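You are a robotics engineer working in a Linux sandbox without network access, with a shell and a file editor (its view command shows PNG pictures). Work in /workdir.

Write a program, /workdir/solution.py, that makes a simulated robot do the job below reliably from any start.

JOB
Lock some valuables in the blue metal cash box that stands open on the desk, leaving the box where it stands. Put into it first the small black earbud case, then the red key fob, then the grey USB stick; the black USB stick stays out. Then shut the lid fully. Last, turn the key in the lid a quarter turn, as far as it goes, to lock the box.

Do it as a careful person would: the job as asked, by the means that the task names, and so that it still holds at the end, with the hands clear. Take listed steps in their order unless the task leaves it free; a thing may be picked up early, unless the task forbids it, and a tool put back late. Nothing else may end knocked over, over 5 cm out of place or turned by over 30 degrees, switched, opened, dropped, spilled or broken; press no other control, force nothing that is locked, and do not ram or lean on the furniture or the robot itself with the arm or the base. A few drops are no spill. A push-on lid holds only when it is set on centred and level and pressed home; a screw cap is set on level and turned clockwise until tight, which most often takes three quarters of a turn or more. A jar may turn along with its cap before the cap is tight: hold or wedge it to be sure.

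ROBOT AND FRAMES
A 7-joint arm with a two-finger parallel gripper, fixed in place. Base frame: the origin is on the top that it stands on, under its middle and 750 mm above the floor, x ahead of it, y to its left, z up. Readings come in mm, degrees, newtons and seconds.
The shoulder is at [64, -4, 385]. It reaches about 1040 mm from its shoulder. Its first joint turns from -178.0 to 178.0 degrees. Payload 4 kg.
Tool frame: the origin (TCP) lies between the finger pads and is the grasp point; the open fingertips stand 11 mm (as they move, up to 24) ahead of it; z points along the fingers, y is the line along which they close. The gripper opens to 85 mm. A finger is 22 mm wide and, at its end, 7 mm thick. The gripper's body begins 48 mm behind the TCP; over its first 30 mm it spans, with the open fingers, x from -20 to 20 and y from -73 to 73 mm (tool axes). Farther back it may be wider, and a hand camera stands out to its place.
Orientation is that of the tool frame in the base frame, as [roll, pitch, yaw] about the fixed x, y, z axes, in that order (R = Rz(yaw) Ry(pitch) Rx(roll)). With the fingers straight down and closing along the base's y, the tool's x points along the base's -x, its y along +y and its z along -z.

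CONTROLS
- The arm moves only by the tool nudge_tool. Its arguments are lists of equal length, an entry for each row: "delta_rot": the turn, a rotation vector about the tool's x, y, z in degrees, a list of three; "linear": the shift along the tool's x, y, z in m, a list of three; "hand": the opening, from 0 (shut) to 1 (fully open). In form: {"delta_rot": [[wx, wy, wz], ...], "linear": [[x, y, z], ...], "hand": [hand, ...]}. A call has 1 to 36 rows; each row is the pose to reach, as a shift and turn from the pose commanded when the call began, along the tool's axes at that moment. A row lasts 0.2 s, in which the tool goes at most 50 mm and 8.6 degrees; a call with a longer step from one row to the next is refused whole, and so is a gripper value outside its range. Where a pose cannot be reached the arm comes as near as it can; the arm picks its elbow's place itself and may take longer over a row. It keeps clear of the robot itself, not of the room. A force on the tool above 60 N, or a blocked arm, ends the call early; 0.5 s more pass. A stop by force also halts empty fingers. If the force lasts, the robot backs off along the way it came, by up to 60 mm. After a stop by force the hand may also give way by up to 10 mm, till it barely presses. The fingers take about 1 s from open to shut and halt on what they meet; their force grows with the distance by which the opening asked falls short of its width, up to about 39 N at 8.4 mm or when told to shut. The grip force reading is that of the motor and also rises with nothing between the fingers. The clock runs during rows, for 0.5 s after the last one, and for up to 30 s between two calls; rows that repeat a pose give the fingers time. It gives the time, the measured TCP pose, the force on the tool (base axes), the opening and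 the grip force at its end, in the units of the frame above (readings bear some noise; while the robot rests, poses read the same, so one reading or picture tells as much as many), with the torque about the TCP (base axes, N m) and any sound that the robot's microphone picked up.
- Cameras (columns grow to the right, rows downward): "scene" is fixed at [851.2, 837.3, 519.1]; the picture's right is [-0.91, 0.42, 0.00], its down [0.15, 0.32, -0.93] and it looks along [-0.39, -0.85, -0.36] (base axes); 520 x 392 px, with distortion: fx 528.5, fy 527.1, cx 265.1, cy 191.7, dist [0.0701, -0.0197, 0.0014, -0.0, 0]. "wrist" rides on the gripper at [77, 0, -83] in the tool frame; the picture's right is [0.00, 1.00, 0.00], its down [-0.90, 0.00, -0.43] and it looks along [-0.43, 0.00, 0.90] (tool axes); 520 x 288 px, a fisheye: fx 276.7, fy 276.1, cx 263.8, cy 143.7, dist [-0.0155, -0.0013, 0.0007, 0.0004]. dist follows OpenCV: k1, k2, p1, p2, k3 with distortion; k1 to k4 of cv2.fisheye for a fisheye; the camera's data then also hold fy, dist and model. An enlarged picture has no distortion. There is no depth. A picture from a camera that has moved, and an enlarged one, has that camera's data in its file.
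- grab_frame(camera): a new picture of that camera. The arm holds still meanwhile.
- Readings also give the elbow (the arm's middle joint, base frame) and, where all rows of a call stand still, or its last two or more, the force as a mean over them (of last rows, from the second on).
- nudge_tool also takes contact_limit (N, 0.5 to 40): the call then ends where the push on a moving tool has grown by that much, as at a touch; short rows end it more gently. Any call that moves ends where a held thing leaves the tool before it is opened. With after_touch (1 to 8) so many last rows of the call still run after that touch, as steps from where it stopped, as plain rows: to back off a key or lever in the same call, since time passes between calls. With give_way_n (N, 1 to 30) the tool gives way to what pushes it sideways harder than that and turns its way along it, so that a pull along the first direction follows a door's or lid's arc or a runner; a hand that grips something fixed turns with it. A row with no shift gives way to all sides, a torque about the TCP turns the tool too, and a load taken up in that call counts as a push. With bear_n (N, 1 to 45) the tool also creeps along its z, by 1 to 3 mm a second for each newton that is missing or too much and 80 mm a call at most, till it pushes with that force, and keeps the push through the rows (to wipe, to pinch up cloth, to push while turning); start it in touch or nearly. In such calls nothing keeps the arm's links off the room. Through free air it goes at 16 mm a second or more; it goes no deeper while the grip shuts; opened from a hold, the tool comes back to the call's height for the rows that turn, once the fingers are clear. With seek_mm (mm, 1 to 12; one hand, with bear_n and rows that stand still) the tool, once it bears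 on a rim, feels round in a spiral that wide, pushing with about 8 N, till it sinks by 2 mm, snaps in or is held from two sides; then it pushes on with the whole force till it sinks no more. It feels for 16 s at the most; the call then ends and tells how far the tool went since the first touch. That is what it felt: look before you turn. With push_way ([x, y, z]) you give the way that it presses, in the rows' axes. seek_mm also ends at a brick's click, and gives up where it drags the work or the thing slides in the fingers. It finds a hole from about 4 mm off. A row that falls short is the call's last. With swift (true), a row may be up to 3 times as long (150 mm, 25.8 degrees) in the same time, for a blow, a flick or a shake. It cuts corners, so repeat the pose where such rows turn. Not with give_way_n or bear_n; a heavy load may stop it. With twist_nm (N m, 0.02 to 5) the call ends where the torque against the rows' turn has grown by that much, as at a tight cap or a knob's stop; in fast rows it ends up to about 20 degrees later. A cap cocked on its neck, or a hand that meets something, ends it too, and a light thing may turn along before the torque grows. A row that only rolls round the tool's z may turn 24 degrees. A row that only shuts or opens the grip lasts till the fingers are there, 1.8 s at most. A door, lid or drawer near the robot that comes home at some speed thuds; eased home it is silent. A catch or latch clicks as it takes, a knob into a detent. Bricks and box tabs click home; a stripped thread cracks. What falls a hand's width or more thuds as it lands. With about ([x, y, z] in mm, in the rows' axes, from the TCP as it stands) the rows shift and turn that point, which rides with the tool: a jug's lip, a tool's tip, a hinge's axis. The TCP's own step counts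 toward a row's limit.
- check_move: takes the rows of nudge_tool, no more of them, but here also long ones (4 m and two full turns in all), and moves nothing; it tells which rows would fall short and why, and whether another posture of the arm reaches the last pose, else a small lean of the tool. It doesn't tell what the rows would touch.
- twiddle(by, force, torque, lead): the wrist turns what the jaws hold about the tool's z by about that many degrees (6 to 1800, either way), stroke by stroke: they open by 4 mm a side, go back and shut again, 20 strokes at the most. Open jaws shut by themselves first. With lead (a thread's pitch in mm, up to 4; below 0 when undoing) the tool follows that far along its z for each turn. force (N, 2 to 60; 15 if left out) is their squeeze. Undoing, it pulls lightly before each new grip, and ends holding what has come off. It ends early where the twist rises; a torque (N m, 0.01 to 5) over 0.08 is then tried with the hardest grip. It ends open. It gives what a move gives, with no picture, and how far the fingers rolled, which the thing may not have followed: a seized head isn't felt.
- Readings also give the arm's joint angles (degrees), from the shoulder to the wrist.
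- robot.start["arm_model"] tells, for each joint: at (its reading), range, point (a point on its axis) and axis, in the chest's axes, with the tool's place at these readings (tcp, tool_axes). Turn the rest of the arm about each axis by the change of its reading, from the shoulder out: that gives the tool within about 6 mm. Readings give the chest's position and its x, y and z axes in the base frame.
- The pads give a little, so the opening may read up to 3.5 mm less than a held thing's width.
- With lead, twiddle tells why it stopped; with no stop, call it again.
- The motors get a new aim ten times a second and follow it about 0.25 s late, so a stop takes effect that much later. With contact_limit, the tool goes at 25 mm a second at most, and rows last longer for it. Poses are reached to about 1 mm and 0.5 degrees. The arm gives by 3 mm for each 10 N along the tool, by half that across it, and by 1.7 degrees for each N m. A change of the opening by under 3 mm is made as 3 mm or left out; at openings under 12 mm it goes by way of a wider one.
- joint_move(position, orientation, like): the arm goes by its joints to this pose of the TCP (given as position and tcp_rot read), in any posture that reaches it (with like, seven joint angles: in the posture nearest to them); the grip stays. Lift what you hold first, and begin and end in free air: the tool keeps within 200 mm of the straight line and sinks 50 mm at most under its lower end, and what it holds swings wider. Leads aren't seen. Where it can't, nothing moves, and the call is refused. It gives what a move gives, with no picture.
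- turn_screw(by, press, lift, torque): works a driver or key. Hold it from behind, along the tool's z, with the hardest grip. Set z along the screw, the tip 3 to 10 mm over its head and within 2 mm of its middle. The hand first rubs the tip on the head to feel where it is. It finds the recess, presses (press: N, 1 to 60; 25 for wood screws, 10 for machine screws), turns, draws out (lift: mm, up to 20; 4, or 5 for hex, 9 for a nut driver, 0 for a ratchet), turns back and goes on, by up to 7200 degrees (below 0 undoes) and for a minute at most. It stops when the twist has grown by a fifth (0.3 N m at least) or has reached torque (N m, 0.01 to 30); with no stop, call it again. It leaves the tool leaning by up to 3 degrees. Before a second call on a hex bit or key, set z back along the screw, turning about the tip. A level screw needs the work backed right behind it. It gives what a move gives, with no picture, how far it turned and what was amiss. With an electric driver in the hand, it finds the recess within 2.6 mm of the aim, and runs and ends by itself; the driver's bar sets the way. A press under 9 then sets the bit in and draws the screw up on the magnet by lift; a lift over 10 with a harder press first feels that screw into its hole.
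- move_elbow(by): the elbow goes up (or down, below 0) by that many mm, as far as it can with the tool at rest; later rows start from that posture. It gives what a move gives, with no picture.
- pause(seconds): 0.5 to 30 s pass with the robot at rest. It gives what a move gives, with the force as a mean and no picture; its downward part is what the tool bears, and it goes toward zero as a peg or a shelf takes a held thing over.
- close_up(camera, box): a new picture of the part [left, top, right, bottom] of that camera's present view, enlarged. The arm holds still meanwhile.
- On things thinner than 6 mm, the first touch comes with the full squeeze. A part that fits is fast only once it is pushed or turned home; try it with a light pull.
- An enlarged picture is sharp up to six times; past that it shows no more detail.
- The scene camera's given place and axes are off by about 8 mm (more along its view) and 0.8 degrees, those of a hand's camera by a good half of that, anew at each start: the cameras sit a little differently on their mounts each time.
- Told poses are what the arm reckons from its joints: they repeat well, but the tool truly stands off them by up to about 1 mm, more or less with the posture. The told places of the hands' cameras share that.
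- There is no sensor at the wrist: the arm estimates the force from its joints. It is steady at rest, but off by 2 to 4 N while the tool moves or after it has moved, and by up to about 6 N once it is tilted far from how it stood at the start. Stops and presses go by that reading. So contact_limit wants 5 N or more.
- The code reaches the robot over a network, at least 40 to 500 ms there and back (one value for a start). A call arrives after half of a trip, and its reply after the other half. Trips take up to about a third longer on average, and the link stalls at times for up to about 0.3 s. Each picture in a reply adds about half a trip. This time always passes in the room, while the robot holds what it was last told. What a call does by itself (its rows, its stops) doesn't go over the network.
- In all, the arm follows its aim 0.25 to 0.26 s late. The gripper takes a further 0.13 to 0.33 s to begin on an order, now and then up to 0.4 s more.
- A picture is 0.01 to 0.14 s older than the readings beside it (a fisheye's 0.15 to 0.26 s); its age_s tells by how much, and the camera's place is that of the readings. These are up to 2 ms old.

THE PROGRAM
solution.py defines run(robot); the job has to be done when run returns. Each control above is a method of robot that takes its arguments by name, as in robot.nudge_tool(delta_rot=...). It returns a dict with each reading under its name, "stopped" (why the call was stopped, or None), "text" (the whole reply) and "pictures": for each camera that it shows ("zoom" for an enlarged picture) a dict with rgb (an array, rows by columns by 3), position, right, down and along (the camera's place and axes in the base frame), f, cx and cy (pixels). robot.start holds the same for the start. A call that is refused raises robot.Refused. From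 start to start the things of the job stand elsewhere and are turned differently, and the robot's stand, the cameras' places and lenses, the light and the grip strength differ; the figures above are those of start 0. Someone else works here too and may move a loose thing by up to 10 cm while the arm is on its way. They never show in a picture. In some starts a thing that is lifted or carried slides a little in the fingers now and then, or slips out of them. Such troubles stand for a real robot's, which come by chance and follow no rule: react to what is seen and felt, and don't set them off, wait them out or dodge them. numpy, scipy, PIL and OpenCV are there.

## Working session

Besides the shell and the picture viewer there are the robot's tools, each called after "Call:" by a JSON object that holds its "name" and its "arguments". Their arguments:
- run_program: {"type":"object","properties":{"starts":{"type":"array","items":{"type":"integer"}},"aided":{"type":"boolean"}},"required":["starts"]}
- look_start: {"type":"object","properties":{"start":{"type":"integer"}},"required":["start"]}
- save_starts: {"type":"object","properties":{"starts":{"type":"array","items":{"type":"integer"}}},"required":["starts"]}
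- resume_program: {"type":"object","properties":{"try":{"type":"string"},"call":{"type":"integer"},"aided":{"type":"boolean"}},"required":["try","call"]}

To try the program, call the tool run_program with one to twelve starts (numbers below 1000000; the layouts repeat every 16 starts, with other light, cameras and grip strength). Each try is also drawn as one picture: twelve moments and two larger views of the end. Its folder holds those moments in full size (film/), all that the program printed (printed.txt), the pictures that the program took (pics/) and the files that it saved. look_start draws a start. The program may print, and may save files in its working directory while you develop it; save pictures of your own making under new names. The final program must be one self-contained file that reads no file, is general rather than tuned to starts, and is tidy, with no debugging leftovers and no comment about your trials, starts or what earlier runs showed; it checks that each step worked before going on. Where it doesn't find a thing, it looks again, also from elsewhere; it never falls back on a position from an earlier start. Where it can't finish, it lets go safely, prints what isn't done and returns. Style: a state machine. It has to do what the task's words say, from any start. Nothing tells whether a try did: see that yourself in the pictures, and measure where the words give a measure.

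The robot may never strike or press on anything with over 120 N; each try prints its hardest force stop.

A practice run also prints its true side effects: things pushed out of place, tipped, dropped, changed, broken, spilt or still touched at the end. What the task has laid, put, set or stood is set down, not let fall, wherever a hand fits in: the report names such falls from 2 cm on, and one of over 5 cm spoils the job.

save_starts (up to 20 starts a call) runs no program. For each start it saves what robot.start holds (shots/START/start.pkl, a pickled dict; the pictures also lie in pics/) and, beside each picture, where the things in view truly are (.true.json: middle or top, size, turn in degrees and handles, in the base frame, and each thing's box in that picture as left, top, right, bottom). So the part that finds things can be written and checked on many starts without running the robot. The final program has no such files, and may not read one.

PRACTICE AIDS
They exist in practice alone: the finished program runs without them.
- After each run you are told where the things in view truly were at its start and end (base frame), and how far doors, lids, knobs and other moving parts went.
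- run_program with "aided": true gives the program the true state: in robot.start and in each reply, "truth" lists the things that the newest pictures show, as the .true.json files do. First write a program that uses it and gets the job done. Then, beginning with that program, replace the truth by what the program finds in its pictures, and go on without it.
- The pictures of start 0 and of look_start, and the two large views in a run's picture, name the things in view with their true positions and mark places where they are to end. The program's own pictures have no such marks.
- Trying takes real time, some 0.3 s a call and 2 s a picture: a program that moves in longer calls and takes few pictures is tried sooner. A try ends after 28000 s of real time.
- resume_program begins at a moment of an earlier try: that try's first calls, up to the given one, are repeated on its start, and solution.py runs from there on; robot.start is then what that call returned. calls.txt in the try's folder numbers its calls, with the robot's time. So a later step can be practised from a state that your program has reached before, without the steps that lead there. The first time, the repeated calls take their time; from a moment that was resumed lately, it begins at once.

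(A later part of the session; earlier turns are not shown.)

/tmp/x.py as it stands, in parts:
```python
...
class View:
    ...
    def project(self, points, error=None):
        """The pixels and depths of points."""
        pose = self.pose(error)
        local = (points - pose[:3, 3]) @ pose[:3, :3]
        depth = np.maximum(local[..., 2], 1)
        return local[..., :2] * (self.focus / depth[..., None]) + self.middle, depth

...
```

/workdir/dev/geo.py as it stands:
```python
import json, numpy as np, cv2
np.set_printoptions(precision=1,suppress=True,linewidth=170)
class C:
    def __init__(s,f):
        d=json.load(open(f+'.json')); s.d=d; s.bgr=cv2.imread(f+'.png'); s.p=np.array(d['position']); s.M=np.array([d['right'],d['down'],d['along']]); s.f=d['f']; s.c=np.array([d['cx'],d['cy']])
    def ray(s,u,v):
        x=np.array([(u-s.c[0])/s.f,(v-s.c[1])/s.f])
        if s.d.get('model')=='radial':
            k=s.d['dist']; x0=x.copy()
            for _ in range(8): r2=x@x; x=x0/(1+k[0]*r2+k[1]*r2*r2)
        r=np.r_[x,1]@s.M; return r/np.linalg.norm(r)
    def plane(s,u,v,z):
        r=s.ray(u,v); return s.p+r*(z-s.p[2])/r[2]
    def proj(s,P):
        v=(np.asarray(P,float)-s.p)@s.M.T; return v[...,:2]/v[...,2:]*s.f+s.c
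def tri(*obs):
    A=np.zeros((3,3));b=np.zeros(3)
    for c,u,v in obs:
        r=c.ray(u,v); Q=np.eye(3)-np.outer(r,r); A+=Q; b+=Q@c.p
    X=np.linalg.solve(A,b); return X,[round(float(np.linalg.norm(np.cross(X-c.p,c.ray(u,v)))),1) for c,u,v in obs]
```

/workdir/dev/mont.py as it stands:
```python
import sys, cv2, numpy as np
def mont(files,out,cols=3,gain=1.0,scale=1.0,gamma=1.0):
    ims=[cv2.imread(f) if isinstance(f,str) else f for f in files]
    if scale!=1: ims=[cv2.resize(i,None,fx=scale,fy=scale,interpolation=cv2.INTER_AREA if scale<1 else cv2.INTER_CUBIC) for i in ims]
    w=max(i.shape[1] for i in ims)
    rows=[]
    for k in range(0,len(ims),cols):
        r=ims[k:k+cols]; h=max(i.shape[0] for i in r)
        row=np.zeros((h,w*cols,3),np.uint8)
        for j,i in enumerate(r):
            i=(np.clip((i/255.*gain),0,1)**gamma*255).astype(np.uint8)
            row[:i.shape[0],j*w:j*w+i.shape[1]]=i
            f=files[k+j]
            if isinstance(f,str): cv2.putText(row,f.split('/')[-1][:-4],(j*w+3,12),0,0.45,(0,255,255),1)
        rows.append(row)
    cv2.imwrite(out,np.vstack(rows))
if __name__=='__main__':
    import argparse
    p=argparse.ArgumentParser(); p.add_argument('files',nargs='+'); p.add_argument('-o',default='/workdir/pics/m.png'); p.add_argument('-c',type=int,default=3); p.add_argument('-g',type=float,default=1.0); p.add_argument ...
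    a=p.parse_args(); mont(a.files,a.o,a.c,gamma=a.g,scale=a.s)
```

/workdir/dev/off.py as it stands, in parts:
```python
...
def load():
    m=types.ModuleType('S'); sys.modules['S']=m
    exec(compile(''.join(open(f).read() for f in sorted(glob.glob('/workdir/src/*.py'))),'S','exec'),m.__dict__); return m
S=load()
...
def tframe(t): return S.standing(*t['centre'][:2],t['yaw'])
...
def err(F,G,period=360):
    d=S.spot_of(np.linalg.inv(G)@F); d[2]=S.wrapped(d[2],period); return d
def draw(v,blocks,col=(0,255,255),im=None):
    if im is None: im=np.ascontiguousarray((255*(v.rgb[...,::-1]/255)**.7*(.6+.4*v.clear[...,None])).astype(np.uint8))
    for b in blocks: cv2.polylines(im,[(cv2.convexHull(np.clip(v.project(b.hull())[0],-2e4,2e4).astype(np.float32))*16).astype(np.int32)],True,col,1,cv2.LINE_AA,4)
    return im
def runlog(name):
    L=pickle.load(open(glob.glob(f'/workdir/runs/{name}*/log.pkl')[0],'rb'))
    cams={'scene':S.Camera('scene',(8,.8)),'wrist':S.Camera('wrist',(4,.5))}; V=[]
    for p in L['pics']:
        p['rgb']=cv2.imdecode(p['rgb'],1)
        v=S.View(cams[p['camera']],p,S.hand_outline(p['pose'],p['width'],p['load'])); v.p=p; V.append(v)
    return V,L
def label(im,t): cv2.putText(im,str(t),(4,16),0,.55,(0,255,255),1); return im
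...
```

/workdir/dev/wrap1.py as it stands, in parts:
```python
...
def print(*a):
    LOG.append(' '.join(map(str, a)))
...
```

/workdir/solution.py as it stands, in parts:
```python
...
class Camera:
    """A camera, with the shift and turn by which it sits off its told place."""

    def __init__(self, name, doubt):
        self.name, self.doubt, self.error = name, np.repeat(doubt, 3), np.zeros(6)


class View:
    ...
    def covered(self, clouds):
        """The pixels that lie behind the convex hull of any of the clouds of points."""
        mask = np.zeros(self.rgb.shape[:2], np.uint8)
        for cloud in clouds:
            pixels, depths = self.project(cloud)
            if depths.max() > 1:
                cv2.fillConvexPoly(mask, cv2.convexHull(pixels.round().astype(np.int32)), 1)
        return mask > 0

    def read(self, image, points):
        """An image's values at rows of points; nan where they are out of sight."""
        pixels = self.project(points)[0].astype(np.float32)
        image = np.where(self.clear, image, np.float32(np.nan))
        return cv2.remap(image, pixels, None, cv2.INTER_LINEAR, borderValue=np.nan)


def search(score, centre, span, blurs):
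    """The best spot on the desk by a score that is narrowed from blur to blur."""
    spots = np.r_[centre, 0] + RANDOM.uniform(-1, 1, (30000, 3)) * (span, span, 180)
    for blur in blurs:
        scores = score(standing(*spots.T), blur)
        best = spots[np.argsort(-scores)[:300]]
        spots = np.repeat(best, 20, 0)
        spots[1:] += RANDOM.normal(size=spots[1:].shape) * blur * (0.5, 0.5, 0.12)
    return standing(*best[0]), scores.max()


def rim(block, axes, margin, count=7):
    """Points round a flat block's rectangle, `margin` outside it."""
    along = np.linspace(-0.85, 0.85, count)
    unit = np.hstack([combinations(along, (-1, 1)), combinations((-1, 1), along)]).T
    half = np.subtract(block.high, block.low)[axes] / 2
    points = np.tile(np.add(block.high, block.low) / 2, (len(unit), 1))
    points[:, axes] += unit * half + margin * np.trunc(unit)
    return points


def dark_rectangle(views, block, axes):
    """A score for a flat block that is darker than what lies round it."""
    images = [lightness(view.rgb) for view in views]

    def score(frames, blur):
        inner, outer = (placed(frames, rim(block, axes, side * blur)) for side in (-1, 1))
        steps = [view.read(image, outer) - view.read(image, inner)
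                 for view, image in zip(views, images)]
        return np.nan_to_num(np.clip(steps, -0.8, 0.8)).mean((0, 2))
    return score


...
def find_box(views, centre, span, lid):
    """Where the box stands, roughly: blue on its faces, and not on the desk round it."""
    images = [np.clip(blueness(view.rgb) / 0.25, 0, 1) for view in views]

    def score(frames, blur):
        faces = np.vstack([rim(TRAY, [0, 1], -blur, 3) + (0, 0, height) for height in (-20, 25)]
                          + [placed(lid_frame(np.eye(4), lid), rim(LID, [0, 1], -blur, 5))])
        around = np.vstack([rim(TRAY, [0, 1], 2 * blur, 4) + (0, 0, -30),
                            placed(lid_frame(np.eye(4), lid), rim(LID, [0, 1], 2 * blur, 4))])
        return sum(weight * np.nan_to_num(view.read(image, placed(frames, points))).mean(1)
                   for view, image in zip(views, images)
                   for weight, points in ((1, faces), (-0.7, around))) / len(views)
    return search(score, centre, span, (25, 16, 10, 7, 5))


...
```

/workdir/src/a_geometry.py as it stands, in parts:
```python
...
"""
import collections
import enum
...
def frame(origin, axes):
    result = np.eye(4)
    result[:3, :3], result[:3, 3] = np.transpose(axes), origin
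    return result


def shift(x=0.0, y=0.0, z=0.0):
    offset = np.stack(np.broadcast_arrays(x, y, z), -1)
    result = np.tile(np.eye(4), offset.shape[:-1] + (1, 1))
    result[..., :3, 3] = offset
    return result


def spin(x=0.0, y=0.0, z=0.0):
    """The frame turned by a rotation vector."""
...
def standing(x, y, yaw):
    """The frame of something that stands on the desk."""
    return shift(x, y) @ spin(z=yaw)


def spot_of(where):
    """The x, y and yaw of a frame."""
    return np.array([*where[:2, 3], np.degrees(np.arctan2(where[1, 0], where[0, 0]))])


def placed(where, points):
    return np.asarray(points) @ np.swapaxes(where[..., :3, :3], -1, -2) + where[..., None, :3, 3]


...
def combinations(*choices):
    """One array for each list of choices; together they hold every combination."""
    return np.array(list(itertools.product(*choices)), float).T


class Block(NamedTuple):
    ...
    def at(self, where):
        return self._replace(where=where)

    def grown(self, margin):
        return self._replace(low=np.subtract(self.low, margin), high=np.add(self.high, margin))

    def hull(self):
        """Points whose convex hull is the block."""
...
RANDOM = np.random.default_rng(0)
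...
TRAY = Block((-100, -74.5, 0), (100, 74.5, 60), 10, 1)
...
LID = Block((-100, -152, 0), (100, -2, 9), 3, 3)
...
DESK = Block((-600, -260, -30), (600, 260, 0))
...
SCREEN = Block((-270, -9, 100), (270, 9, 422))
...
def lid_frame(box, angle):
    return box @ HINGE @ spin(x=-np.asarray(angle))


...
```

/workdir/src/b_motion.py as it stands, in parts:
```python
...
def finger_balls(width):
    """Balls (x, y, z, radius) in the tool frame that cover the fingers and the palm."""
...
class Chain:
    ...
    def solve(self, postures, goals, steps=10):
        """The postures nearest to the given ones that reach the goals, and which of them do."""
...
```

```bash
cd /workdir; cat dev/off.py dev/fake.py dev/t3.py; ls runs/015_start9 runs/015_start9/film; cat runs/015_start9/calls.txt | tail -22 | cut -c1-250
```

```text
import sys,glob,pickle,json,numpy as np,cv2,types
np.set_printoptions(precision=1,suppress=True,linewidth=170)
def load():
    m=types.ModuleType('S'); sys.modules['S']=m
    exec(compile(''.join(open(f).read() for f in sorted(glob.glob('/workdir/src/*.py'))),'S','exec'),m.__dict__); return m
S=load()
ROOM={4:(-45,(320,-440)),8:(-90,(-135,-537)),11:(-90,(-35,-537)),9:(0,(487,-135)),12:(0,(487,-135)),13:(0,(487,-135))}
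def room(s):
    yaw,c=ROOM.get(s%16,(0,(537,-135))); return S.standing(*c,yaw)@S.shift(-537,135)
def layout(s):
    T={}
    for k in range(s%16,76,16):
        for f in glob.glob(f'/workdir/shots/{k}/pics/*.true.json'):
            for t in json.load(open(f))['things']: T.setdefault(t['name'],t)
    return T
def tframe(t): return S.standing(*t['centre'][:2],t['yaw'])
def undist(p):
    K=np.array([[p['f'],0,p['cx']],[0,p.get('fy',p['f']),p['cy']],[0,0,1]]); q=dict(p); h,w=p['rgb'].shape[:2]
    if p['model']=='fisheye':
        N=np.array([[190,0,260],[0,190,h/2],[0,0,1.]]); m=cv2.fisheye.initUndistortRectifyMap(K,np.array(p['dist']),np.eye(3),N,(w,h),cv2.CV_32FC1)
    else:
        N=np.array([[p['f'],0,p['cx']],[0,p['f'],p['cy']],[0,0,1.]]); m=cv2.initUndistortRectifyMap(K,np.array(p['dist']),np.eye(3),N,(w,h),cv2.CV_32FC1)
    q.update(rgb=cv2.remap(p['rgb'],*m,cv2.INTER_LINEAR,borderMode=cv2.BORDER_REPLICATE),f=N[0,0],cx=N[0,2],cy=N[1,2]); return q
def err(F,G,period=360):
    d=S.spot_of(np.linalg.inv(G)@F); d[2]=S.wrapped(d[2],period); return d
def draw(v,blocks,col=(0,255,255),im=None):
    if im is None: im=np.ascontiguousarray((255*(v.rgb[...,::-1]/255)**.7*(.6+.4*v.clear[...,None])).astype(np.uint8))
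    for b in blocks: cv2.polylines(im,[(cv2.convexHull(np.clip(v.project(b.hull())[0],-2e4,2e4).astype(np.float32))*16).astype(np.int32)],True,col,1,cv2.LINE_AA,4)
    return im
def runlog(name):
    L=pickle.load(open(glob.glob(f'/workdir/runs/{name}*/log.pkl')[0],'rb'))
    cams={'scene':S.Camera('scene',(8,.8)),'wrist':S.Camera('wrist',(4,.5))}; V=[]
    for p in L['pics']:
        p['rgb']=cv2.imdecode(p['rgb'],1)
        v=S.View(cams[p['camera']],p,S.hand_outline(p['pose'],p['width'],p['load'])); v.p=p; V.append(v)
    return V,L
def label(im,t): cv2.putText(im,str(t),(4,16),0,.55,(0,255,255),1); return im
from mont import mont
# kinematic stand-in for the robot, to test planning offline
from off import *
import time
class Fake:
    class Refused(Exception): pass
    def __init__(s,n,T=None):
        s.start=pickle.load(open(f'/workdir/shots/{n}/start.pkl','rb')); s.ch=S.Chain(s.start); s.q=np.array(s.start['joint angles'],float); s.w=85.; s.t=0
        s.T=T or layout(n); s.T['monitor']=dict(name='monitor',centre=S.placed(room(n),[(537,-135,0)])[0].tolist(),yaw=180+S.spot_of(room(n))[2]); s.start['truth']=list(s.T.values()); s.held=None; s.path=[]
    def rep(s):
        F=s.ch.forward(s.q[None])[0][0]
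        if s.held:
            n,H=s.held; G=F@H; s.T[n]=dict(s.T[n],centre=G[:3,3].tolist(),yaw=S.spot_of(G)[2],foot_top_z=[G[2,3],0])
        return {'position':F[:3,3].round(1).tolist(),'tcp_rot':S.Rotation.from_matrix(F[:3,:3]).as_euler('xyz',degrees=True).tolist(),'joint angles':s.q.tolist(),'grip_width':s.w,'ft_force':[0,0,0],'stopped':None,'elbow':s.ch.forward(s.q[None])[1][0,3].tolist(),'time_s':round(s.t),'truth':list(s.T.values())}
    def joint_move(s,position,orientation,like):
        s.t+=1+np.abs(like-s.q).max()/20; s.q=np.array(like); r=s.rep(); s.path.append((bool(s.held),r['position'])); return r
    def nudge_tool(s,delta_rot,linear,hand,**kw):
        F=s.ch.forward(s.q[None])[0][0]; s.t+=.2*len(hand)+.7
        for w,d in zip(delta_rot,linear):
            G=F@S.shift(*np.array(d)*1000)@S.spin(*w); q,ok=s.ch.solve(s.q[None],G[None],5); s.q=q[0]
            if not ok[0]: print('   short',s.q)
        w=hand[-1]*85
        if s.held and w>s.w: s.held=None
        if not s.held:
            for n,size in (('earbud case',(62,48)),('key fob',(50,28)),('USB stick',(18,56))):
                t=s.T[n]
                if w==0 and np.linalg.norm(np.subtract(t['centre'],G[:3,3]))<35 and G[2,3]<50:
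                    X=S.shift(z=t['foot_top_z'][0])@tframe(t); H=np.linalg.inv(G)@X; s.held=(n,H); w=size[0] if abs(H[1,0])>.7 else size[1]
            s.w=w
        return s.rep()
    def close_up(s,camera,box):
        p=dict(s.start['pictures'][camera]); p['rgb']=p['rgb'][:8,:8]; return dict(pictures=dict(zoom=p),truth=list(s.T.values()))
if __name__=='__main__':
    import os; os.makedirs(f'/tmp/f{os.getpid()}'); os.chdir(f'/tmp/f{os.getpid()}')
    exec(open('/workdir/dev/wrap1.py').read(),S.__dict__)
    for n in map(int,sys.argv[1:]):
        t=time.time(); f=Fake(n); print('=====',n); S.run(f); print(open('log.txt').read()); print('cpu',time.time()-t); print([np.array(p).round().tolist() for h,p in f.path if h])
from geo import *
from scipy.spatial.transform import Rotation as Rot
from scipy.optimize import least_squares
from scipy.ndimage import map_coordinates, gaussian_filter1d
import itertools
def rounded(lo,hi,r,rz=None,n=5):
    lo=np.array(lo,float);hi=np.array(hi,float); rz=r if rz is None else rz
    pts=[]
    for sx,sy,sz in itertools.product((0,1),repeat=3):
        s=np.array([sx,sy,sz])*2-1; c=np.where(s>0,hi,lo)
        for e in np.linspace(0,np.pi/2,4):
            for a in np.linspace(0,np.pi/2,n):
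                rr=r-rz+rz*np.cos(e)
                pts.append(c-s*np.array([r,r,rz])+s*np.array([rr*np.cos(a),rr*np.sin(a),rz*np.sin(e)]))
    return np.array(pts)
def bodies(p,th):
    x,y,yaw,bx,by,bh,br,lx,lu0,lu1,ln0,ln1=p[:12]
    base=np.vstack([q for q in [rounded([-bx,-by,0],[bx,by,bh],br,1.0)]])
    lid=rounded([-lx,lu0,ln0],[lx,lu1,ln1],3,3)
    t=np.radians(th); L=np.array([[1,0,0],[0,-np.cos(t),np.sin(t)],[0,np.sin(t),np.cos(t)]])
    lid=lid@L+[0,77,61]
    R=Rot.from_euler('z',yaw,degrees=True).as_matrix()
    return [b@R.T+[x,y,0] for b in (base,lid)]
def proj(c,P,e):
    v=((P-c.p)@c.M.T-e[:3])@Rot.from_rotvec(np.radians(e[3:])).as_matrix(); return v[...,:2]/v[...,2:]*c.f+c.c
V=[(C(f'/workdir/runs/003_start0/pics/{n}_zoom'),100) for n in ('003','005','008','009','012')]+[(C(f'/workdir/runs/005_start0/pics/{n}_zoom'),100) for n in ('005','008')]+[(C('/workdir/runs/002_start0/pics/013_zoom'),100)]+[(C('/workdir/runs/004_start0/pics/053_zoom'),0)]
VS=[(C('/workdir/runs/004_start0/pics/054_zoom'),0),(C('/workdir/runs/002_start0/pics/002_zoom'),100),(C('/workdir/runs/002_start0/pics/001_zoom'),100)]
p=np.array([479,89,40,100,75,60,10,101,2,153,0,8]+[0]*12,float); p0=p.copy()
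sig=np.array([5,5,3,.005,.005,.005,5,5,5,5,5,5,4,4,4,.5,.5,.5,8,8,8,.8,.8,.8])
allv=[(c,t,12) for c,t in V]+[(c,t,18) for c,t in VS]
for it,rad in enumerate([50,25,12,6,4,4]):
    obs=[]
    for c,th,k in allv:
        B=bodies(p,th); uv=[proj(c,b,p[k:k+6]) for b in B]
        hs=[cv2.convexHull(u.astype(np.float32),returnPoints=False)[:,0] for u in uv]
        im=c.bgr.astype(float); F=im[...,0]-im[...,2]
        for bi in range(2):
            h=hs[bi]; u=uv[bi]; other=uv[1-bi][hs[1-bi]].astype(np.float32)
            for i,j in zip(h,np.roll(h,-1)):
                d=u[j]-u[i]; l=np.linalg.norm(d)
                if l<6: continue
                n=np.array([d[1],-d[0]])/l
                if n@(u[i]-u.mean(0))<0:n=-n
                m=max(1,int(l/12))
                for f in (np.arange(m)+.5)/m:
                    q=proj(c,B[bi][i]*(1-f)+B[bi][j]*f,p[k:k+6])
                    if cv2.pointPolygonTest(other,tuple(q.tolist()),True)>-4 or q.min()<5 or q[0]>514 or q[1]>F.shape[0]-6: continue
                    s=np.arange(-rad-3,rad+3.1,.5)
                    pr=np.mean([map_coordinates(F,(q+s[:,None]*n+o*d/l).T[::-1],order=1,mode='nearest') for o in(-3,-1.5,0,1.5,3)],0)
                    g=-gaussian_filter1d(pr,2.5,order=1)[6:-6]; a=g.argmax()
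                    if g[a]<1.5 or a in(0,len(g)-1): continue
                    off=s[6+a]+.25*(g[a-1]-g[a+1])/(g[a-1]-2*g[a]+g[a+1])
                    obs.append((allv.index((c,th,k)),bi,i,j,f,*n,*(q+off*n)))
    O=np.array(obs)
    def res(p):
        out=np.zeros(len(O)); BB={t:np.array(bodies(p,t)) for t in (0,100)}
        for vi,(c,th,k) in enumerate(allv):
            m=O[:,0]==vi; o=O[m]; B=BB[th]; b=o[:,1].astype(int)
            P=B[b,o[:,2].astype(int)]*(1-o[:,4:5])+B[b,o[:,3].astype(int)]*o[:,4:5]
            out[m]=((proj(c,P,p[k:k+6])-o[:,7:9])*o[:,5:7]).sum(1)*np.linalg.norm(P-c.p,axis=1)/c.f
        return np.r_[out,(p-p0)/sig*.5]
    r=least_squares(res,p,loss='cauchy',f_scale=max(.5,rad/10)); p=r.x
    print(len(O),np.median(np.abs(r.fun)).round(2),p.round(2).tolist())
ims=[]
for vi,(c,th,k) in enumerate(allv):
    im=c.bgr.copy()
    for b in bodies(p,th): cv2.polylines(im,[(cv2.convexHull(proj(c,b,p[k:k+6]).astype(np.float32))*16).astype(np.int32)],True,(0,255,255),1,cv2.LINE_AA,4)
    for o in O[O[:,0]==vi]: cv2.circle(im,(int(round(o[7])),int(round(o[8]))),1,(0,0,255),-1)
    ims.append(im)
from mont import mont; mont(ims,'/workdir/pics/m.png',4,scale=.9)
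np.save('/workdir/dev/p0.npy',p)
def cal(c,e):
    import copy; d=copy.copy(c); d.p=c.p+e[:3]@c.M; d.M=Rot.from_rotvec(np.radians(e[3:])).as_matrix().T@c.M; return d
cs=[cal(c,p[k:k+6]) for c,t,k in allv]
def o(i,x,y): return cs[i],(x-468*(i%4))/.9,(y-468*(i//4))/.9
Rb=Rot.from_euler('z',p[2],degrees=True).as_matrix()
def lidf(P,th):
    t=np.radians(th); L=np.array([[1,0,0],[0,-np.cos(t),np.sin(t)],[0,np.sin(t),np.cos(t)]]); return L@(Rb.T@(P-[p[0],p[1],0])-[0,77,61])
def onplane(ob,th,ax,val):
    c,u,v=ob; a=lidf(c.p,th); b=lidf(c.p+c.ray(u,v),th)-a; return a+b*(val-a[ax])/b[ax]
print('tab closed',[onplane(o(8,x,y),0,2,7) for x,y in((298,1161),(344,1162),(334,1267),(292,1267))])
print('key closed',[onplane(o(8,x,y),0,0,0) for x,y in((192,1250),(254,1250),(196,1220),(250,1220))])
print('key scene',[onplane(o(11,x,y),100,0,0) for x,y in((1716,1152),(1795,1174),(1777,1247),(1701,1218))])
print('tab end scene',[onplane(o(11,x,y),100,0,25) for x,y in((1687,1053),(1704,1058),(1694,1116),(1677,1111))])
print('tab 005',[onplane(o(1,x,y),100,1,172) for x,y in((595,288),(795,288),(595,310),(795,310))])
print('tab 012',[onplane(o(4,x,y),100,2,2) for x,y in((192,891),(266,891),(192,921),(267,921))])
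print('tab 003',[onplane(o(0,x,y),100,1,172) for x,y in((168,47),(286,47),(168,63),(286,63))])
print('key 005',[onplane(o(1,x,y),100,1,134) for x,y in((690,142),(701,142),(690,224),(701,224))])
runs/015_start9:
calls.txt
film
film.png
log.pkl
log.txt
pics
printed.txt
solution.py

runs/015_start9/film:
00_0s.png
01_12s.png
02_32s.png
03_48s.png
04_62s.png
05_73s.png
06_94s.png
07_107s.png
08_120s.png
09_137s.png
10_169s.png
11_184s.png
60 128.0 s nudge_tool
61 130.3 s nudge_tool
62 130.5 s close_up
63 134.2 s joint_move
64 137.1 s joint_move
65 140.4 s joint_move
66 142.6 s joint_move
67 145.8 s joint_move
68 146.0 s close_up
69 148.4 s joint_move
70 150.7 s joint_move
71 153.0 s nudge_tool
72 153.2 s close_up
73 157.2 s nudge_tool
74 159.4 s nudge_tool
75 161.9 s nudge_tool
76 168.8 s joint_move
77 175.0 s nudge_tool
78 177.8 s joint_move
79 180.6 s joint_move
80 183.4 s joint_move
81 183.6 s close_up
```

```bash
cd /workdir/dev; cat mont.py; cat > t6.py <<'E'
from off import *
ims=[]
for name in sys.argv[1:]:
    V,L=runlog(name)
    W=[v for v in V if v.p['tag']=='SURVEY']
    for k in (0,1,2,4,6):
        v=W[k]; im=draw(v,[])
        if im.shape[0]<520: im=cv2.copyMakeBorder(im,0,520-im.shape[0],0,0,cv2.BORDER_CONSTANT)
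        ims.append(label(im,f'{name} {k}'))
mont(ims,'/workdir/pics/m.png',5,scale=.75)
E
python3 t6.py 015_start1 015_start4 015_start8 015_start9
```

```text
import sys, cv2, numpy as np
def mont(files,out,cols=3,gain=1.0,scale=1.0,gamma=1.0):
    ims=[cv2.imread(f) if isinstance(f,str) else f for f in files]
    if scale!=1: ims=[cv2.resize(i,None,fx=scale,fy=scale,interpolation=cv2.INTER_AREA if scale<1 else cv2.INTER_CUBIC) for i in ims]
    w=max(i.shape[1] for i in ims)
    rows=[]
    for k in range(0,len(ims),cols):
        r=ims[k:k+cols]; h=max(i.shape[0] for i in r)
        row=np.zeros((h,w*cols,3),np.uint8)
        for j,i in enumerate(r):
            i=(np.clip((i/255.*gain),0,1)**gamma*255).astype(np.uint8)
            row[:i.shape[0],j*w:j*w+i.shape[1]]=i
            f=files[k+j]
            if isinstance(f,str): cv2.putText(row,f.split('/')[-1][:-4],(j*w+3,12),0,0.45,(0,255,255),1)
        rows.append(row)
    cv2.imwrite(out,np.vstack(rows))
if __name__=='__main__':
    import argparse
    p=argparse.ArgumentParser(); p.add_argument('files',nargs='+'); p.add_argument('-o',default='/workdir/pics/m.png'); p.add_argument('-c',type=int,default=3); p.add_argument('-g',type=float,default=1.0); p.add_argument('-s',type=float,default=1.0)
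    a=p.parse_args(); mont(a.files,a.o,a.c,gamma=a.g,scale=a.s)
```

View /workdir/pics/m.png

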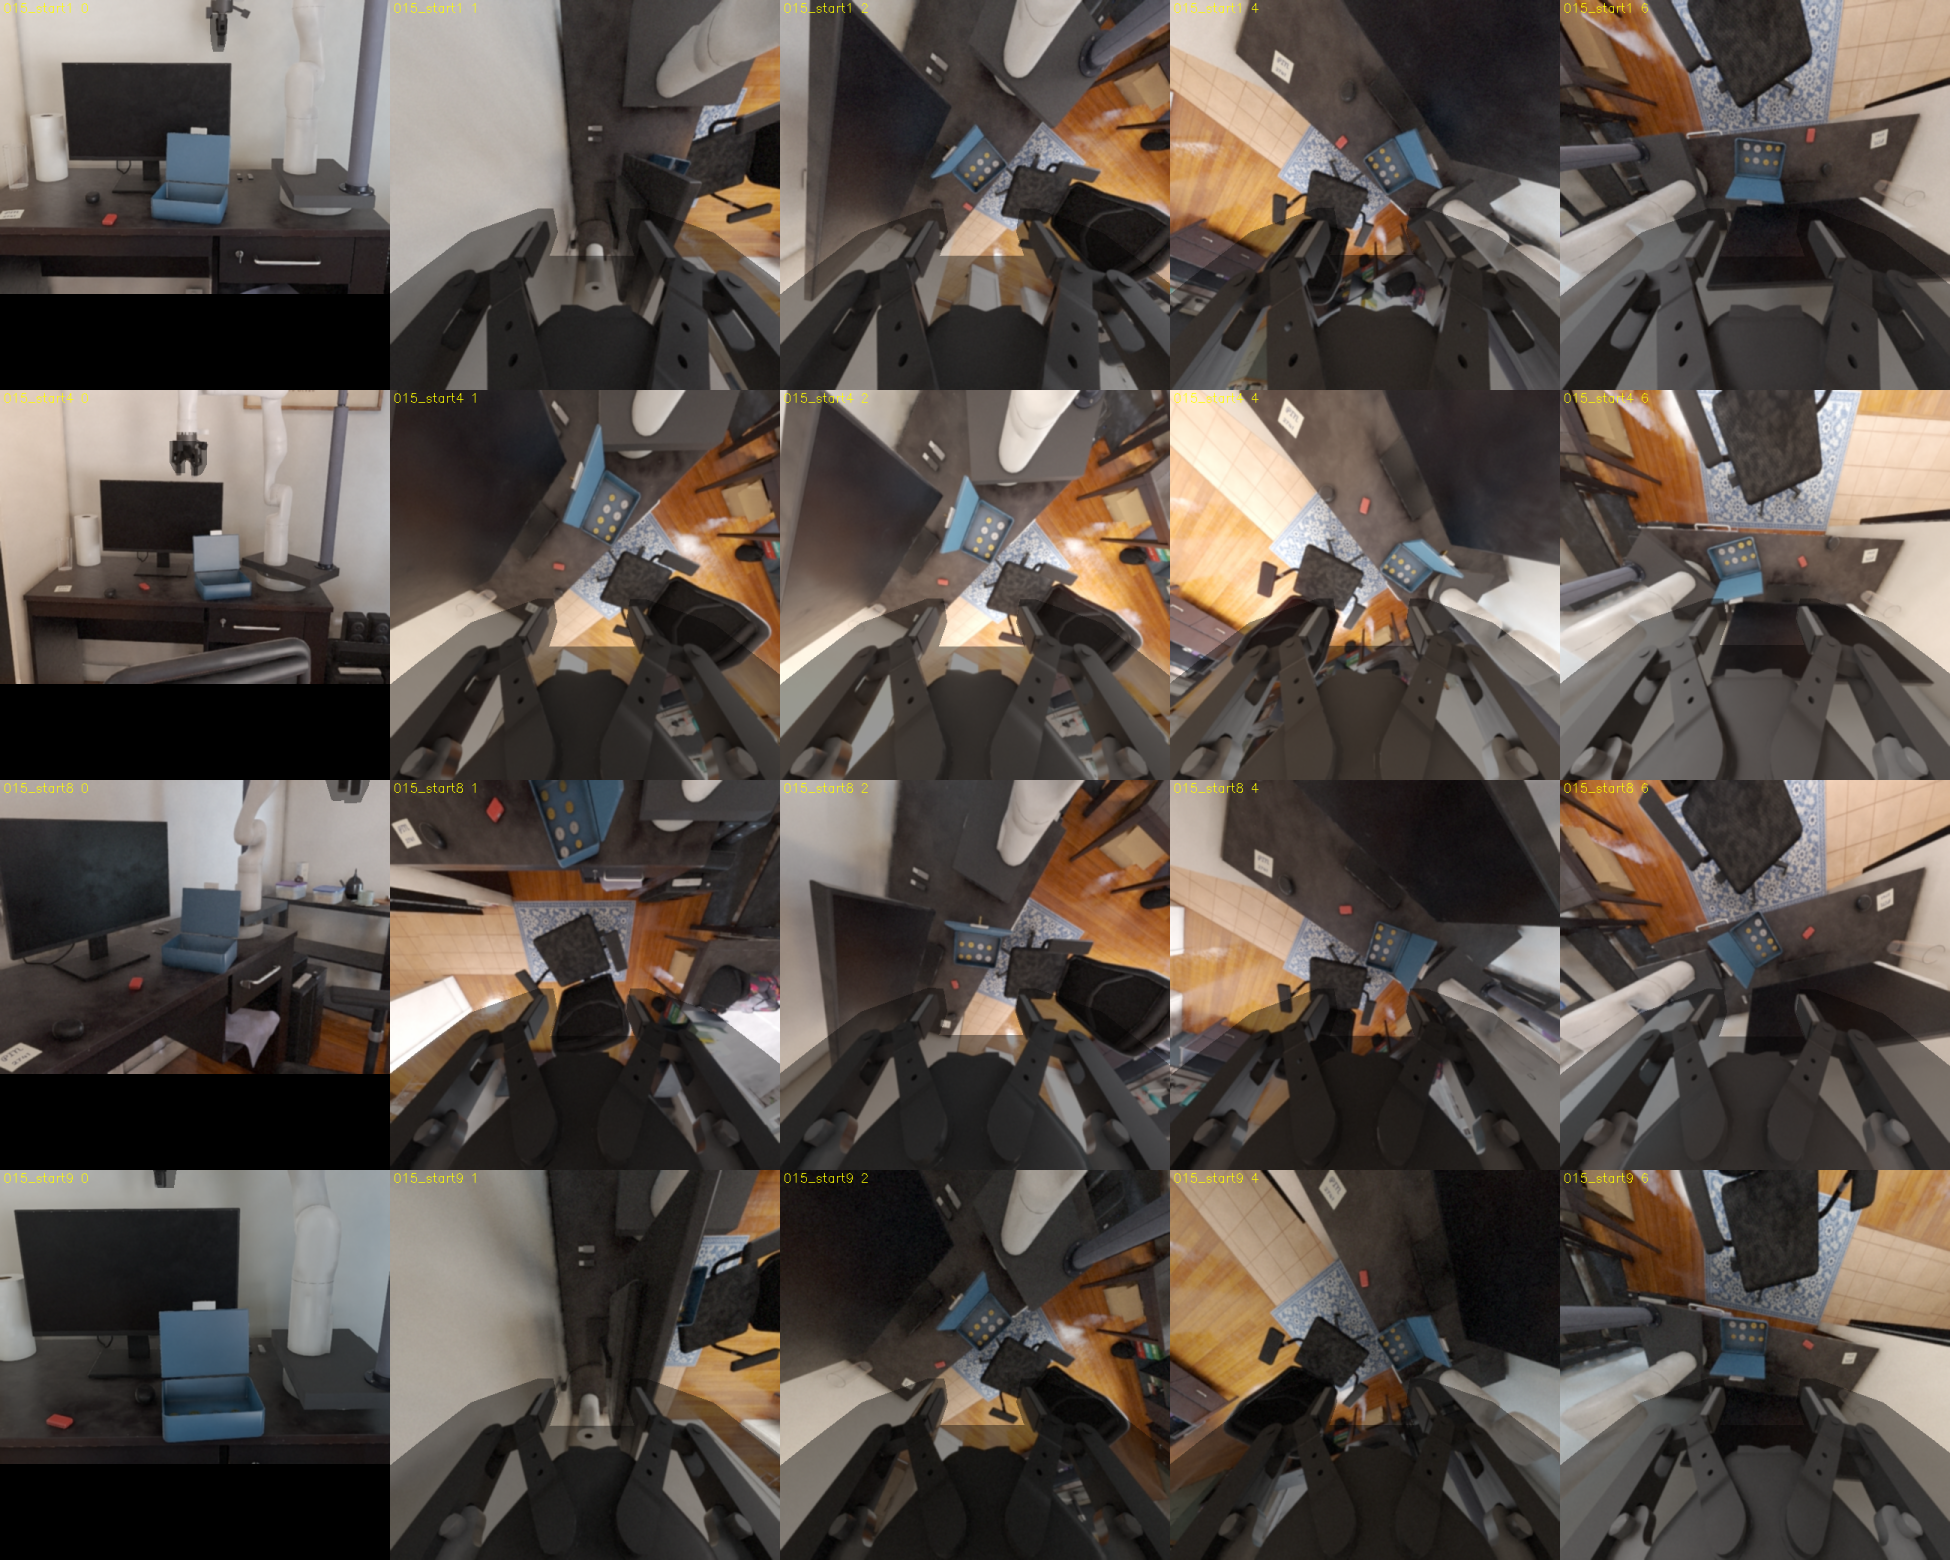

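```bash
cd /workdir; cp src/c_vision.py dev/c_vision_old.py; cat > src/c_vision.py <<'E'
# ------------------------------------------------------------------ vision

BLUE, RED, LIGHT, DARK = np.array([(-1, 0, 1), (1, -1, 0), (0.3, 0.4, 0.3), (-0.3, -0.4, -0.3)], np.float32)


def camera_frame(picture):
    return frame(picture['position'], [picture[axis] for axis in ('right', 'down', 'along')])


def hand_outline(tool, width, load):
    """Clouds of points that cover the two fingers, the palm and the load."""
    balls, corners = finger_balls(width), combinations((-1, 1), (-1, 1), (-1, 1)).T
    groups = [balls[balls[:, 1] > 22], balls[balls[:, 1] < -22], balls[balls[:, 2] < -60], load]
    return [placed(tool, (group[:, None, :3] + (group[:, None, 3:] + 5) * corners * 0.9).reshape(-1, 3))
            for group in groups if len(group)]


class Camera:
    """A camera, with the shift and turn by which it sits off its told place."""

    def __init__(self, name, doubt):
        self.name, self.doubt, self.error = name, np.repeat(doubt, 3), np.zeros(6)


class View:
    """An undistorted picture. What the hand hides is nan."""

    def __init__(self, camera, picture, hand):
        self.camera, self.told, self.focus = camera, camera_frame(picture), picture['f']
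        self.middle = np.array([picture['cx'], picture['cy']])
        self.rgb = cv2.GaussianBlur(np.asarray(picture['rgb'], np.float32), (0, 0), 0.8)
        self.rgb[self.covered(hand)] = np.nan

    def pose(self, error=None):
        error = self.camera.error if error is None else error
        return self.told @ shift(*error[:3]) @ spin(*error[3:])

    def local(self, points):
        return placed(np.linalg.inv(self.pose()), points)

    def pixels(self, local):
        return (local[..., :2] * (self.focus / np.maximum(local[..., 2:], 1)) + self.middle).astype(np.float32)

    def covered(self, clouds):
        """The pixels that lie behind the convex hull of any of the clouds of points."""
        mask = np.zeros(self.rgb.shape[:2], np.uint8)
        for cloud in map(self.local, clouds):
            ahead, behind = cloud[cloud[:, 2] > 20], cloud[cloud[:, 2] <= 20, None]
            if len(ahead):
                cuts = ahead + (behind - ahead) * (ahead[:, 2:] - 20) / (ahead - behind)[..., 2:]
                corners = self.pixels(np.vstack([ahead, *cuts]))
                cv2.fillConvexPoly(mask, cv2.convexHull(corners.round().astype(np.int32)), 1)
        return mask > 0

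    def without(self, blocks):
        """The same view, less what the blocks hide."""
        view = copy.copy(self)
        view.rgb = self.rgb.copy()
        view.rgb[self.covered([block.hull() for block in blocks])] = np.nan
        return view

    def read(self, image, points):
        """An image's values at rows of points; nan where they are out of sight."""
        return cv2.remap(image, self.pixels(self.local(points)), None, cv2.INTER_LINEAR, borderValue=(np.nan,) * 3)

    def silhouette(self, block, count):
        """Points round the block's outline, and the outward directions there."""
        rays = block.hull() - self.pose()[:3, 3]
        cone = spatial.ConvexHull(np.vstack([rays, np.zeros(3)]))
        faces = (cone.simplices == len(rays)).any(1)
        first, second = rays[np.sort(cone.simplices[faces])[:, :2].T]
        lengths = np.linalg.norm(np.cross(first, second), axis=1) / np.linalg.norm(first + second, axis=1)
        run = np.cumsum(lengths) * count / lengths.sum()
        edge = np.searchsorted(run, np.arange(count) + 0.5)
        part = (run[edge] - np.arange(count) - 0.5) / np.diff(run, prepend=0)[edge]
        points = first[edge] + part[:, None] * (second - first)[edge]
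        return points + self.pose()[:3, 3], cone.equations[faces, :3][edge]

    def edges(self, colour, points, outward, reach):
        """How far outside each point a colour falls off most steeply, and by how much."""
        rays = points - self.pose()[:3, 3]
        distances = np.linalg.norm(rays, axis=1, keepdims=True)
        along = np.cross(outward, rays / distances)
        offsets = np.linspace(-1, 1, 41) * (reach + 3 * distances / self.focus)
        lines = points[:, None] + offsets[..., None] * outward[:, None]
        image = self.rgb @ colour
        profiles = np.mean([self.read(image, lines + side * along[:, None]) for side in (-1.5, 0, 1.5)], 0)
        steps = np.nan_to_num(profiles[:, :-6] - profiles[:, 6:]) * np.isfinite(profiles.sum(1, keepdims=True))
        steps *= np.hanning(55)[10:-10]
        peaks = np.maximum(steps - 0.7 * steps.max(1, keepdims=True), 0) + 1e-9
        return (peaks * offsets[:, 3:-3]).sum(1) / peaks.sum(1), np.maximum(steps.max(1), 0)


def fit(views, shape, colour, guess, doubt, reaches, cameras=()):
    """The values for which the outlines of the blocks shape(values) lie on the edges of a colour.

    The errors of the given cameras are found along with them. Also gives the
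    share of the outlines that was found.
    """
    count, values = len(guess), np.array(guess, float)
    prior = np.hstack([guess, np.zeros(6 * len(cameras))])
    doubts = np.hstack([doubt, *(camera.doubt for camera in cameras)])
    for reach in reaches:
        blocks, marks = shape(values), []
        for view, (k, block) in itertools.product(views, enumerate(blocks)):
            points, outward = view.silhouette(block, 60)
            others = [other.grown(2) for other in blocks if other is not block]
            offsets, strengths = view.without(others).edges(colour, points, outward, reach)
            weights = np.minimum(strengths / (np.percentile(strengths, 90) / 2 + 2), 1) ** 2
            weights /= np.hypot(1, 2 * np.linalg.norm(view.local(points), axis=1) / view.focus)
            marks.append((view, k, placed(np.linalg.inv(block.where), points),
                          outward @ view.pose()[:3, :3], offsets, weights))

        def misses(unknowns):
            moved, errors = shape(unknowns[:count]), dict(zip(cameras, unknowns[count:].reshape(-1, 6)))
            return np.hstack([
                (placed(np.linalg.inv(view.pose(errors.get(view.camera))) @ moved[k].where, points) * outward).sum(1) - offsets
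                for view, k, points, outward, offsets, _ in marks])

        unknowns = np.hstack([values, *(camera.error for camera in cameras)])
        weights, miss = np.hstack([mark[-1] for mark in marks]), misses(unknowns)
        effect = np.transpose([(misses(unknowns + step) - miss) / 0.01 for step in 0.01 * np.eye(len(prior))])
        change = np.zeros(len(prior))
        for scale in np.geomspace(reach, reach / 5, 8):
            trust = weights / (1 + ((miss + effect @ change) / scale) ** 2) ** 2
            change = np.linalg.solve((effect.T * trust) @ effect + np.diag(doubts ** -2.0),
                                     (prior - unknowns) / doubts ** 2 - (effect.T * trust) @ miss)
        values = (unknowns + change)[:count]
        for camera, error in zip(cameras, (unknowns + change)[count:].reshape(-1, 6)):
            camera.error = error
    return values, trust.sum() / (weights.sum() + 1)


def search(score, centre, span, blurs):
    """The best spot on the desk by a score that is narrowed from blur to blur."""
    spots = np.r_[centre, 0] + RANDOM.uniform(-1, 1, (30000, 3)) * (span, span, 180)
    for blur in blurs:
        scores = score(standing(*spots.T), blur)
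        best = spots[np.argsort(-scores)[:300]]
        spots = np.repeat(best, 20, 0)
        spots[1:] += RANDOM.normal(size=spots[1:].shape) * blur * (0.5, 0.5, 0.12)
    return standing(*best[0]), scores.max()


def rim(block, axes, margin, count=7):
    """Points round a flat block's rectangle, `margin` outside it."""
    along = np.linspace(-0.85, 0.85, count)
    unit = np.hstack([combinations(along, (-1, 1)), combinations((-1, 1), along)]).T
    half = np.subtract(block.high, block.low)[axes] / 2
    points = np.tile(np.add(block.high, block.low) / 2, (len(unit), 1))
    points[:, axes] += unit * half + margin * np.trunc(unit)
    return points


def dark_rectangle(views, block, axes):
    """A score for a flat block that is darker than what lies round it."""
    images = [np.log(view.rgb @ LIGHT + 4) for view in views]

    def score(frames, blur):
        inner, outer = (placed(frames, rim(block, axes, side * blur)) for side in (-1, 1))
        steps = [view.read(image, outer) - view.read(image, inner)
                 for view, image in zip(views, images)]
        return np.nan_to_num(np.clip(steps, -0.8, 0.8)).mean((0, 2))
    return score


def find_desk(views, box):
    top = DESK._replace(low=(*DESK.low[:2], 0))
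    return search(dark_rectangle(views, top, [0, 1]), box[:2, 3], 600, (60, 35, 20, 12, 7, 5))


def find_monitor(views, desk):
    return search(dark_rectangle(views, SCREEN, [0, 2]), desk[:2, 3], 600, (45, 28, 16, 10, 6, 4))


def find_box(views, centre, span, lid):
    """Where the box stands, roughly: blue on its faces, and not on the desk round it."""
    images = [np.clip(2 * (view.rgb @ BLUE) / (view.rgb @ LIGHT + 10), 0, 1) for view in views]

    def score(frames, blur):
        faces = np.vstack([rim(TRAY, [0, 1], -blur, 3) + (0, 0, height) for height in (-20, 25)]
                          + [placed(lid_frame(np.eye(4), lid), rim(LID, [0, 1], -blur, 5))])
        around = np.vstack([rim(TRAY, [0, 1], 2 * blur, 4) + (0, 0, -30),
                            placed(lid_frame(np.eye(4), lid), rim(LID, [0, 1], 2 * blur, 4))])
        return sum(weight * np.nan_to_num(view.read(image, placed(frames, points))).mean(1)
                   for view, image in zip(views, images)
                   for weight, points in ((1, faces), (-0.7, around))) / len(views)
    return search(score, centre, span, (25, 16, 10, 7, 5))


def box_shape(values):
    box = standing(*values[:3])
    return [TRAY.at(box), LID.at(lid_frame(box, values[3]))]


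E
sed -i 's/^import collections$/import collections\nimport copy/' src/a_geometry.py
python3 - <<'E'
import re
s=open('/workdir/dev/off.py').read()
s=s.replace("im=np.ascontiguousarray((255*(v.rgb[...,::-1]/255)**.7*(.6+.4*v.clear[...,None])).astype(np.uint8))","im=np.ascontiguousarray((255*((v.p['rgb'] if hasattr(v,'p') else np.nan_to_num(v.rgb))[...,::-1]/255)**.7*(.6+.4*np.isfinite(v.rgb))).astype(np.uint8))")
s=s.replace("    for b in blocks: cv2.polylines(im,[(cv2.convexHull(np.clip(v.project(b.hull())[0],-2e4,2e4).astype(np.float32))*16).astype(np.int32)],True,col,1,cv2.LINE_AA,4)\n","    for b in blocks:\n        l=v.local(v.silhouette(b,int(np.sum(np.subtract(b.high,b.low))/2))[0])\n        for p in v.pixels(l[l[:,2]>5]): cv2.circle(im,(int(np.clip(p[0],-9,999)*16),int(np.clip(p[1],-9,999)*16)),4,col,-1,cv2.LINE_AA,4)\n")
s+="\nRUNS=[d.split('/')[-2] for d in sorted(glob.glob('/workdir/runs/*/log.pkl'))]\n"
open('/workdir/dev/off.py','w').write(s)
E
cat > dev/t7.py <<'E'
from off import *
import time
for name in sys.argv[1:] or RUNS:
    V,L=runlog(name); t=time.time()
    W=[v for v in V if v.p['tag'] in('SURVEY','CALIBRATE')]; T=tframe(W[-1].p['T']['cash box'])
    B0,s0=S.find_box(W[:2],(300,0),700,100); t0=time.time()
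    B,s=S.find_box(W[:10],B0[:2,3],200,100); t1=time.time()
    cams=list({v.camera for v in W}); cams.sort(key=lambda c:c.name)
    val,q=S.fit(W,S.box_shape,S.BLUE,np.r_[S.spot_of(B),100],(50,50,20,3),(20,12,7,4,2.5,2.5),cams); t2=time.time()
    print(name,len(W),err(B0,T),round(s0,2),err(B,T),round(s,2),'fit',err(S.standing(*val[:3]),T),round(val[3],1),round(q,2),'cam',*[c.error for c in cams],'t',np.diff([t,t0,t1,t2]))
E
cd dev; OMP_NUM_THREADS=1 python3 t7.py
```

```text
011_start0 12 [-4.7 -3.1  2.9] 0.47 [-5.  -1.5  0.4] 0.37 fit [ 0.1 -1.  -0.3] 100.3 0.58 cam [ -1.5   5.6 -10.1  -0.6  -0.6  -0.7] [ 2.4 -3.7 -4.9 -0.2  0.2  0.3] t [0.6 2.1 0.6]
014_start1 2 [ 3.8 14.9 -1. ] 0.46 [ 3.7 14.4 -1. ] 0.46 fit [10.4 14.8 -0.6] 99.2 0.52 cam [ 0.7  1.8  0.3 -0.2  0.2 -0.2] [-0.   0.2  0.1 -0.  -0.   0. ] t [0.4 0.4 0.1]
014_start2 2 [-14.8  -9.8  -2.1] 0.32 [-14.1  -9.2  -1.8] 0.32 fit [-1.7 -6.4 -0.3] 98.1 0.34 cam [ 4.2 -0.4 -2.9  0.1  0.7  0.3] [-0.5  1.   0.6 -0.1 -0.  -0. ] t [0.4 0.5 0.1]
014_start3 12 [-6.4 10.1  0.5] 0.42 [-0.3  2.   0.1] 0.39 fit [-0.9 -1.8  0. ] 100.7 0.53 cam [-0.  -5.5  1.6  0.1  0.2  0.1] [ 2.6 -3.3 -1.9 -0.2  0.1  0.3] t [0.6 2.3 0.6]
014_start4 12 [-2.1 -2.   1.4] 0.24 [-0.2 -0.3 -0.1] 0.3 fit [ 0.8  0.3 -0.1] 100.2 0.52 cam [ 1.9 -0.3 -5.2  0.6  0.3 -0.8] [ 3.9 -1.7 -4.3 -0.2 -0.2  0.5] t [0.5 2.1 0.5]
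014_start5 2 [6.7 3.9 0.1] 0.54 [6.9 3.9 0.1] 0.54 fit [ 4.8  2.5 -0.1] 99.3 0.47 cam [ 1.3 -0.2 -0.4  0.   0.1 -0.1] [-0.2  0.4 -0.2 -0.  -0.   0. ] t [0.4 0.4 0.1]
014_start7 12 [ 6.1 30.  -2.7] 0.34 [-0.6  0.9  0.6] 0.34 fit [-0.   0.5  0.4] 99.9 0.55 cam [-2.1 -1.7 -5.6  0.7 -1.   0.7] [-4.4  4.3 -8.4  0.1  0.2  0.5] t [0.4 2.  0.5]
014_start8 12 [ 8.5 -8.3  0.6] 0.38 [ 1.8 -0.8 -0.4] 0.37 fit [ 0.5 -0.9  0.5] 100.1 0.59 cam [-0.7  7.3 -8.7 -0.2 -0.4  0.4] [ 5.8 -0.1 -7.9  0.1 -0.  -0.2] t [0.4 2.  0.5]
014_start9 12 [-4.4  7.8  1.8] 0.41 [-2.6 -1.2  1. ] 0.48 fit [-0.1  0.2 -0.1] 100.1 0.62 cam [  2.6   4.8 -14.4   0.4   0.4   0.6] [-1.  -3.1 -8.7 -0.1 -0.1  0.2] t [0.5 2.  0.5]
015_start1 12 [ 3.8 14.  -1.1] 0.46 [ 4.   4.4 -0.7] 0.43 fit [ 0.9 -0.4 -0.1] 100.2 0.62 cam [ -1.8   6.3 -10.8  -0.2  -0.3  -0.3] [-1.8 -3.6  9.6 -0.5 -0.3 -0.1] t [0.4 2.1 0.6]
015_start2 12 [-14.2  -9.5  -1.9] 0.32 [-4.8 -6.8  0.6] 0.29 fit [ 1.  -1.9  0.2] 97.0 0.48 cam [ 5.1  1.  -3.3  0.3  0.6  0.6] [-1.6 -0.1 -1.5 -0.  -0.5 -0.1] t [0.5 2.2 0.5]
015_start4 12 [-3.8 -2.1  0.9] 0.24 [-0.9  0.2 -0.5] 0.3 fit [ 0.9 -0.1 -0.3] 100.3 0.51 cam [ 1.5  0.1 -5.9  0.6  0.3 -0.8] [ 4.9 -1.7 -4.4 -0.2 -0.3  0.6] t [0.5 2.4 0.5]
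015_start5 12 [ 6.6  3.5 -0.1] 0.54 [5.4 3.1 0.5] 0.44 fit [-1.2 -1.1 -0.3] 100.1 0.54 cam [ 1.2  1.8 -1.4  0.   0.5 -0.4] [ 0.1 -2.4 -5.6  0.3  0.4  0.2] t [0.4 2.  0.5]
015_start8 12 [ 4.7 -8.  -1.1] 0.38 [ 1.   5.  -0.7] 0.37 fit [ 0.5 -1.   0.5] 100.1 0.61 cam [-0.6  6.9 -9.  -0.2 -0.4  0.4] [ 5.8 -0.2 -7.9  0.1 -0.  -0.2] t [0.5 2.2 0.6]
015_start9 12 [-6.4  8.4  2.2] 0.41 [-2.3 -0.4  1.3] 0.48 fit [ 0.   0.1 -0. ] 100.0 0.6 cam [  3.    4.8 -14.4   0.4   0.4   0.6] [-0.7 -3.2 -8.9 -0.2 -0.1  0.2] t [0.5 2.3 0.6]
```

```bash
cd /workdir/dev; cat >> off.py <<'E'
def calibrated(name):
    V,L=runlog(name)
    W=[v for v in V if v.p['tag'] in('SURVEY','CALIBRATE')]; T=tframe(W[-1].p['T']['cash box'])
    cams=sorted({v.camera for v in W},key=lambda c:c.name)
    val,q=S.fit(W,S.box_shape,S.BLUE,np.r_[S.spot_of(T),100],(50,50,20,3),(12,7,4,2.5,2.5),cams)
    return V,L,val
GOOD=[r for r in RUNS if r not in ('014_start1','014_start2','014_start5')]
def truth(v,n):
    t=v.p['T'][n]; return S.shift(z=t['foot_top_z'][0])@S.standing(*t['centre'][:2],t['yaw']+90*(n in('USB stick','black')))
def ortho(v,F,z,half=60,res=.5):
    a=np.arange(-half,half,res); P=np.stack([*np.meshgrid(a,-a),np.full((len(a),)*2,z)],-1)
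    return v.read(v.rgb,S.placed(F,P))
def show(rgb,gain=None):
    g=gain or 70/(np.nanmedian(rgb)+1)
    return np.ascontiguousarray(np.clip(np.nan_to_num(rgb[...,::-1]*g),0,255).astype(np.uint8))
E
cat > t8.py <<'E'
from off import *
ims=[]
for name in sys.argv[1:]:
    V,L,val=calibrated(name)
    W=[v for v in V if v.p['tag'] in('SURVEY','CALIBRATE')]
    for k in (3,5,9,10,11):
        im=draw(W[k],S.box_shape(val)); ims.append(label(im,f'{name} {k}'))
mont(ims,'/workdir/pics/m.png',5,scale=.75)
E
python3 t8.py 015_start2 015_start1 015_start8
cat > t9.py <<'E'
from off import *
ims=[]
for name in GOOD[:]:
    V,L,val=calibrated(name)
    if name in('014_start4','014_start8','014_start9'): continue
    for todo,n,z in((3,'earbud case',13),(2,'key fob',8),(1,'USB stick',5)):
        for tag in('FIND','APPROACH'):
            v=[v for v in V if v.p['tag']==tag and v.p['todo']==todo][0]
            im=show(ortho(v,truth(v,n),z,60,.55)); cv2.drawMarker(im,(109,109),(0,255,0),0,8); ims.append(label(im,name[-6:]))
mont(ims,'/workdir/pics/m2.png',6)
E
python3 t9.py
```

```text
(no output)
```

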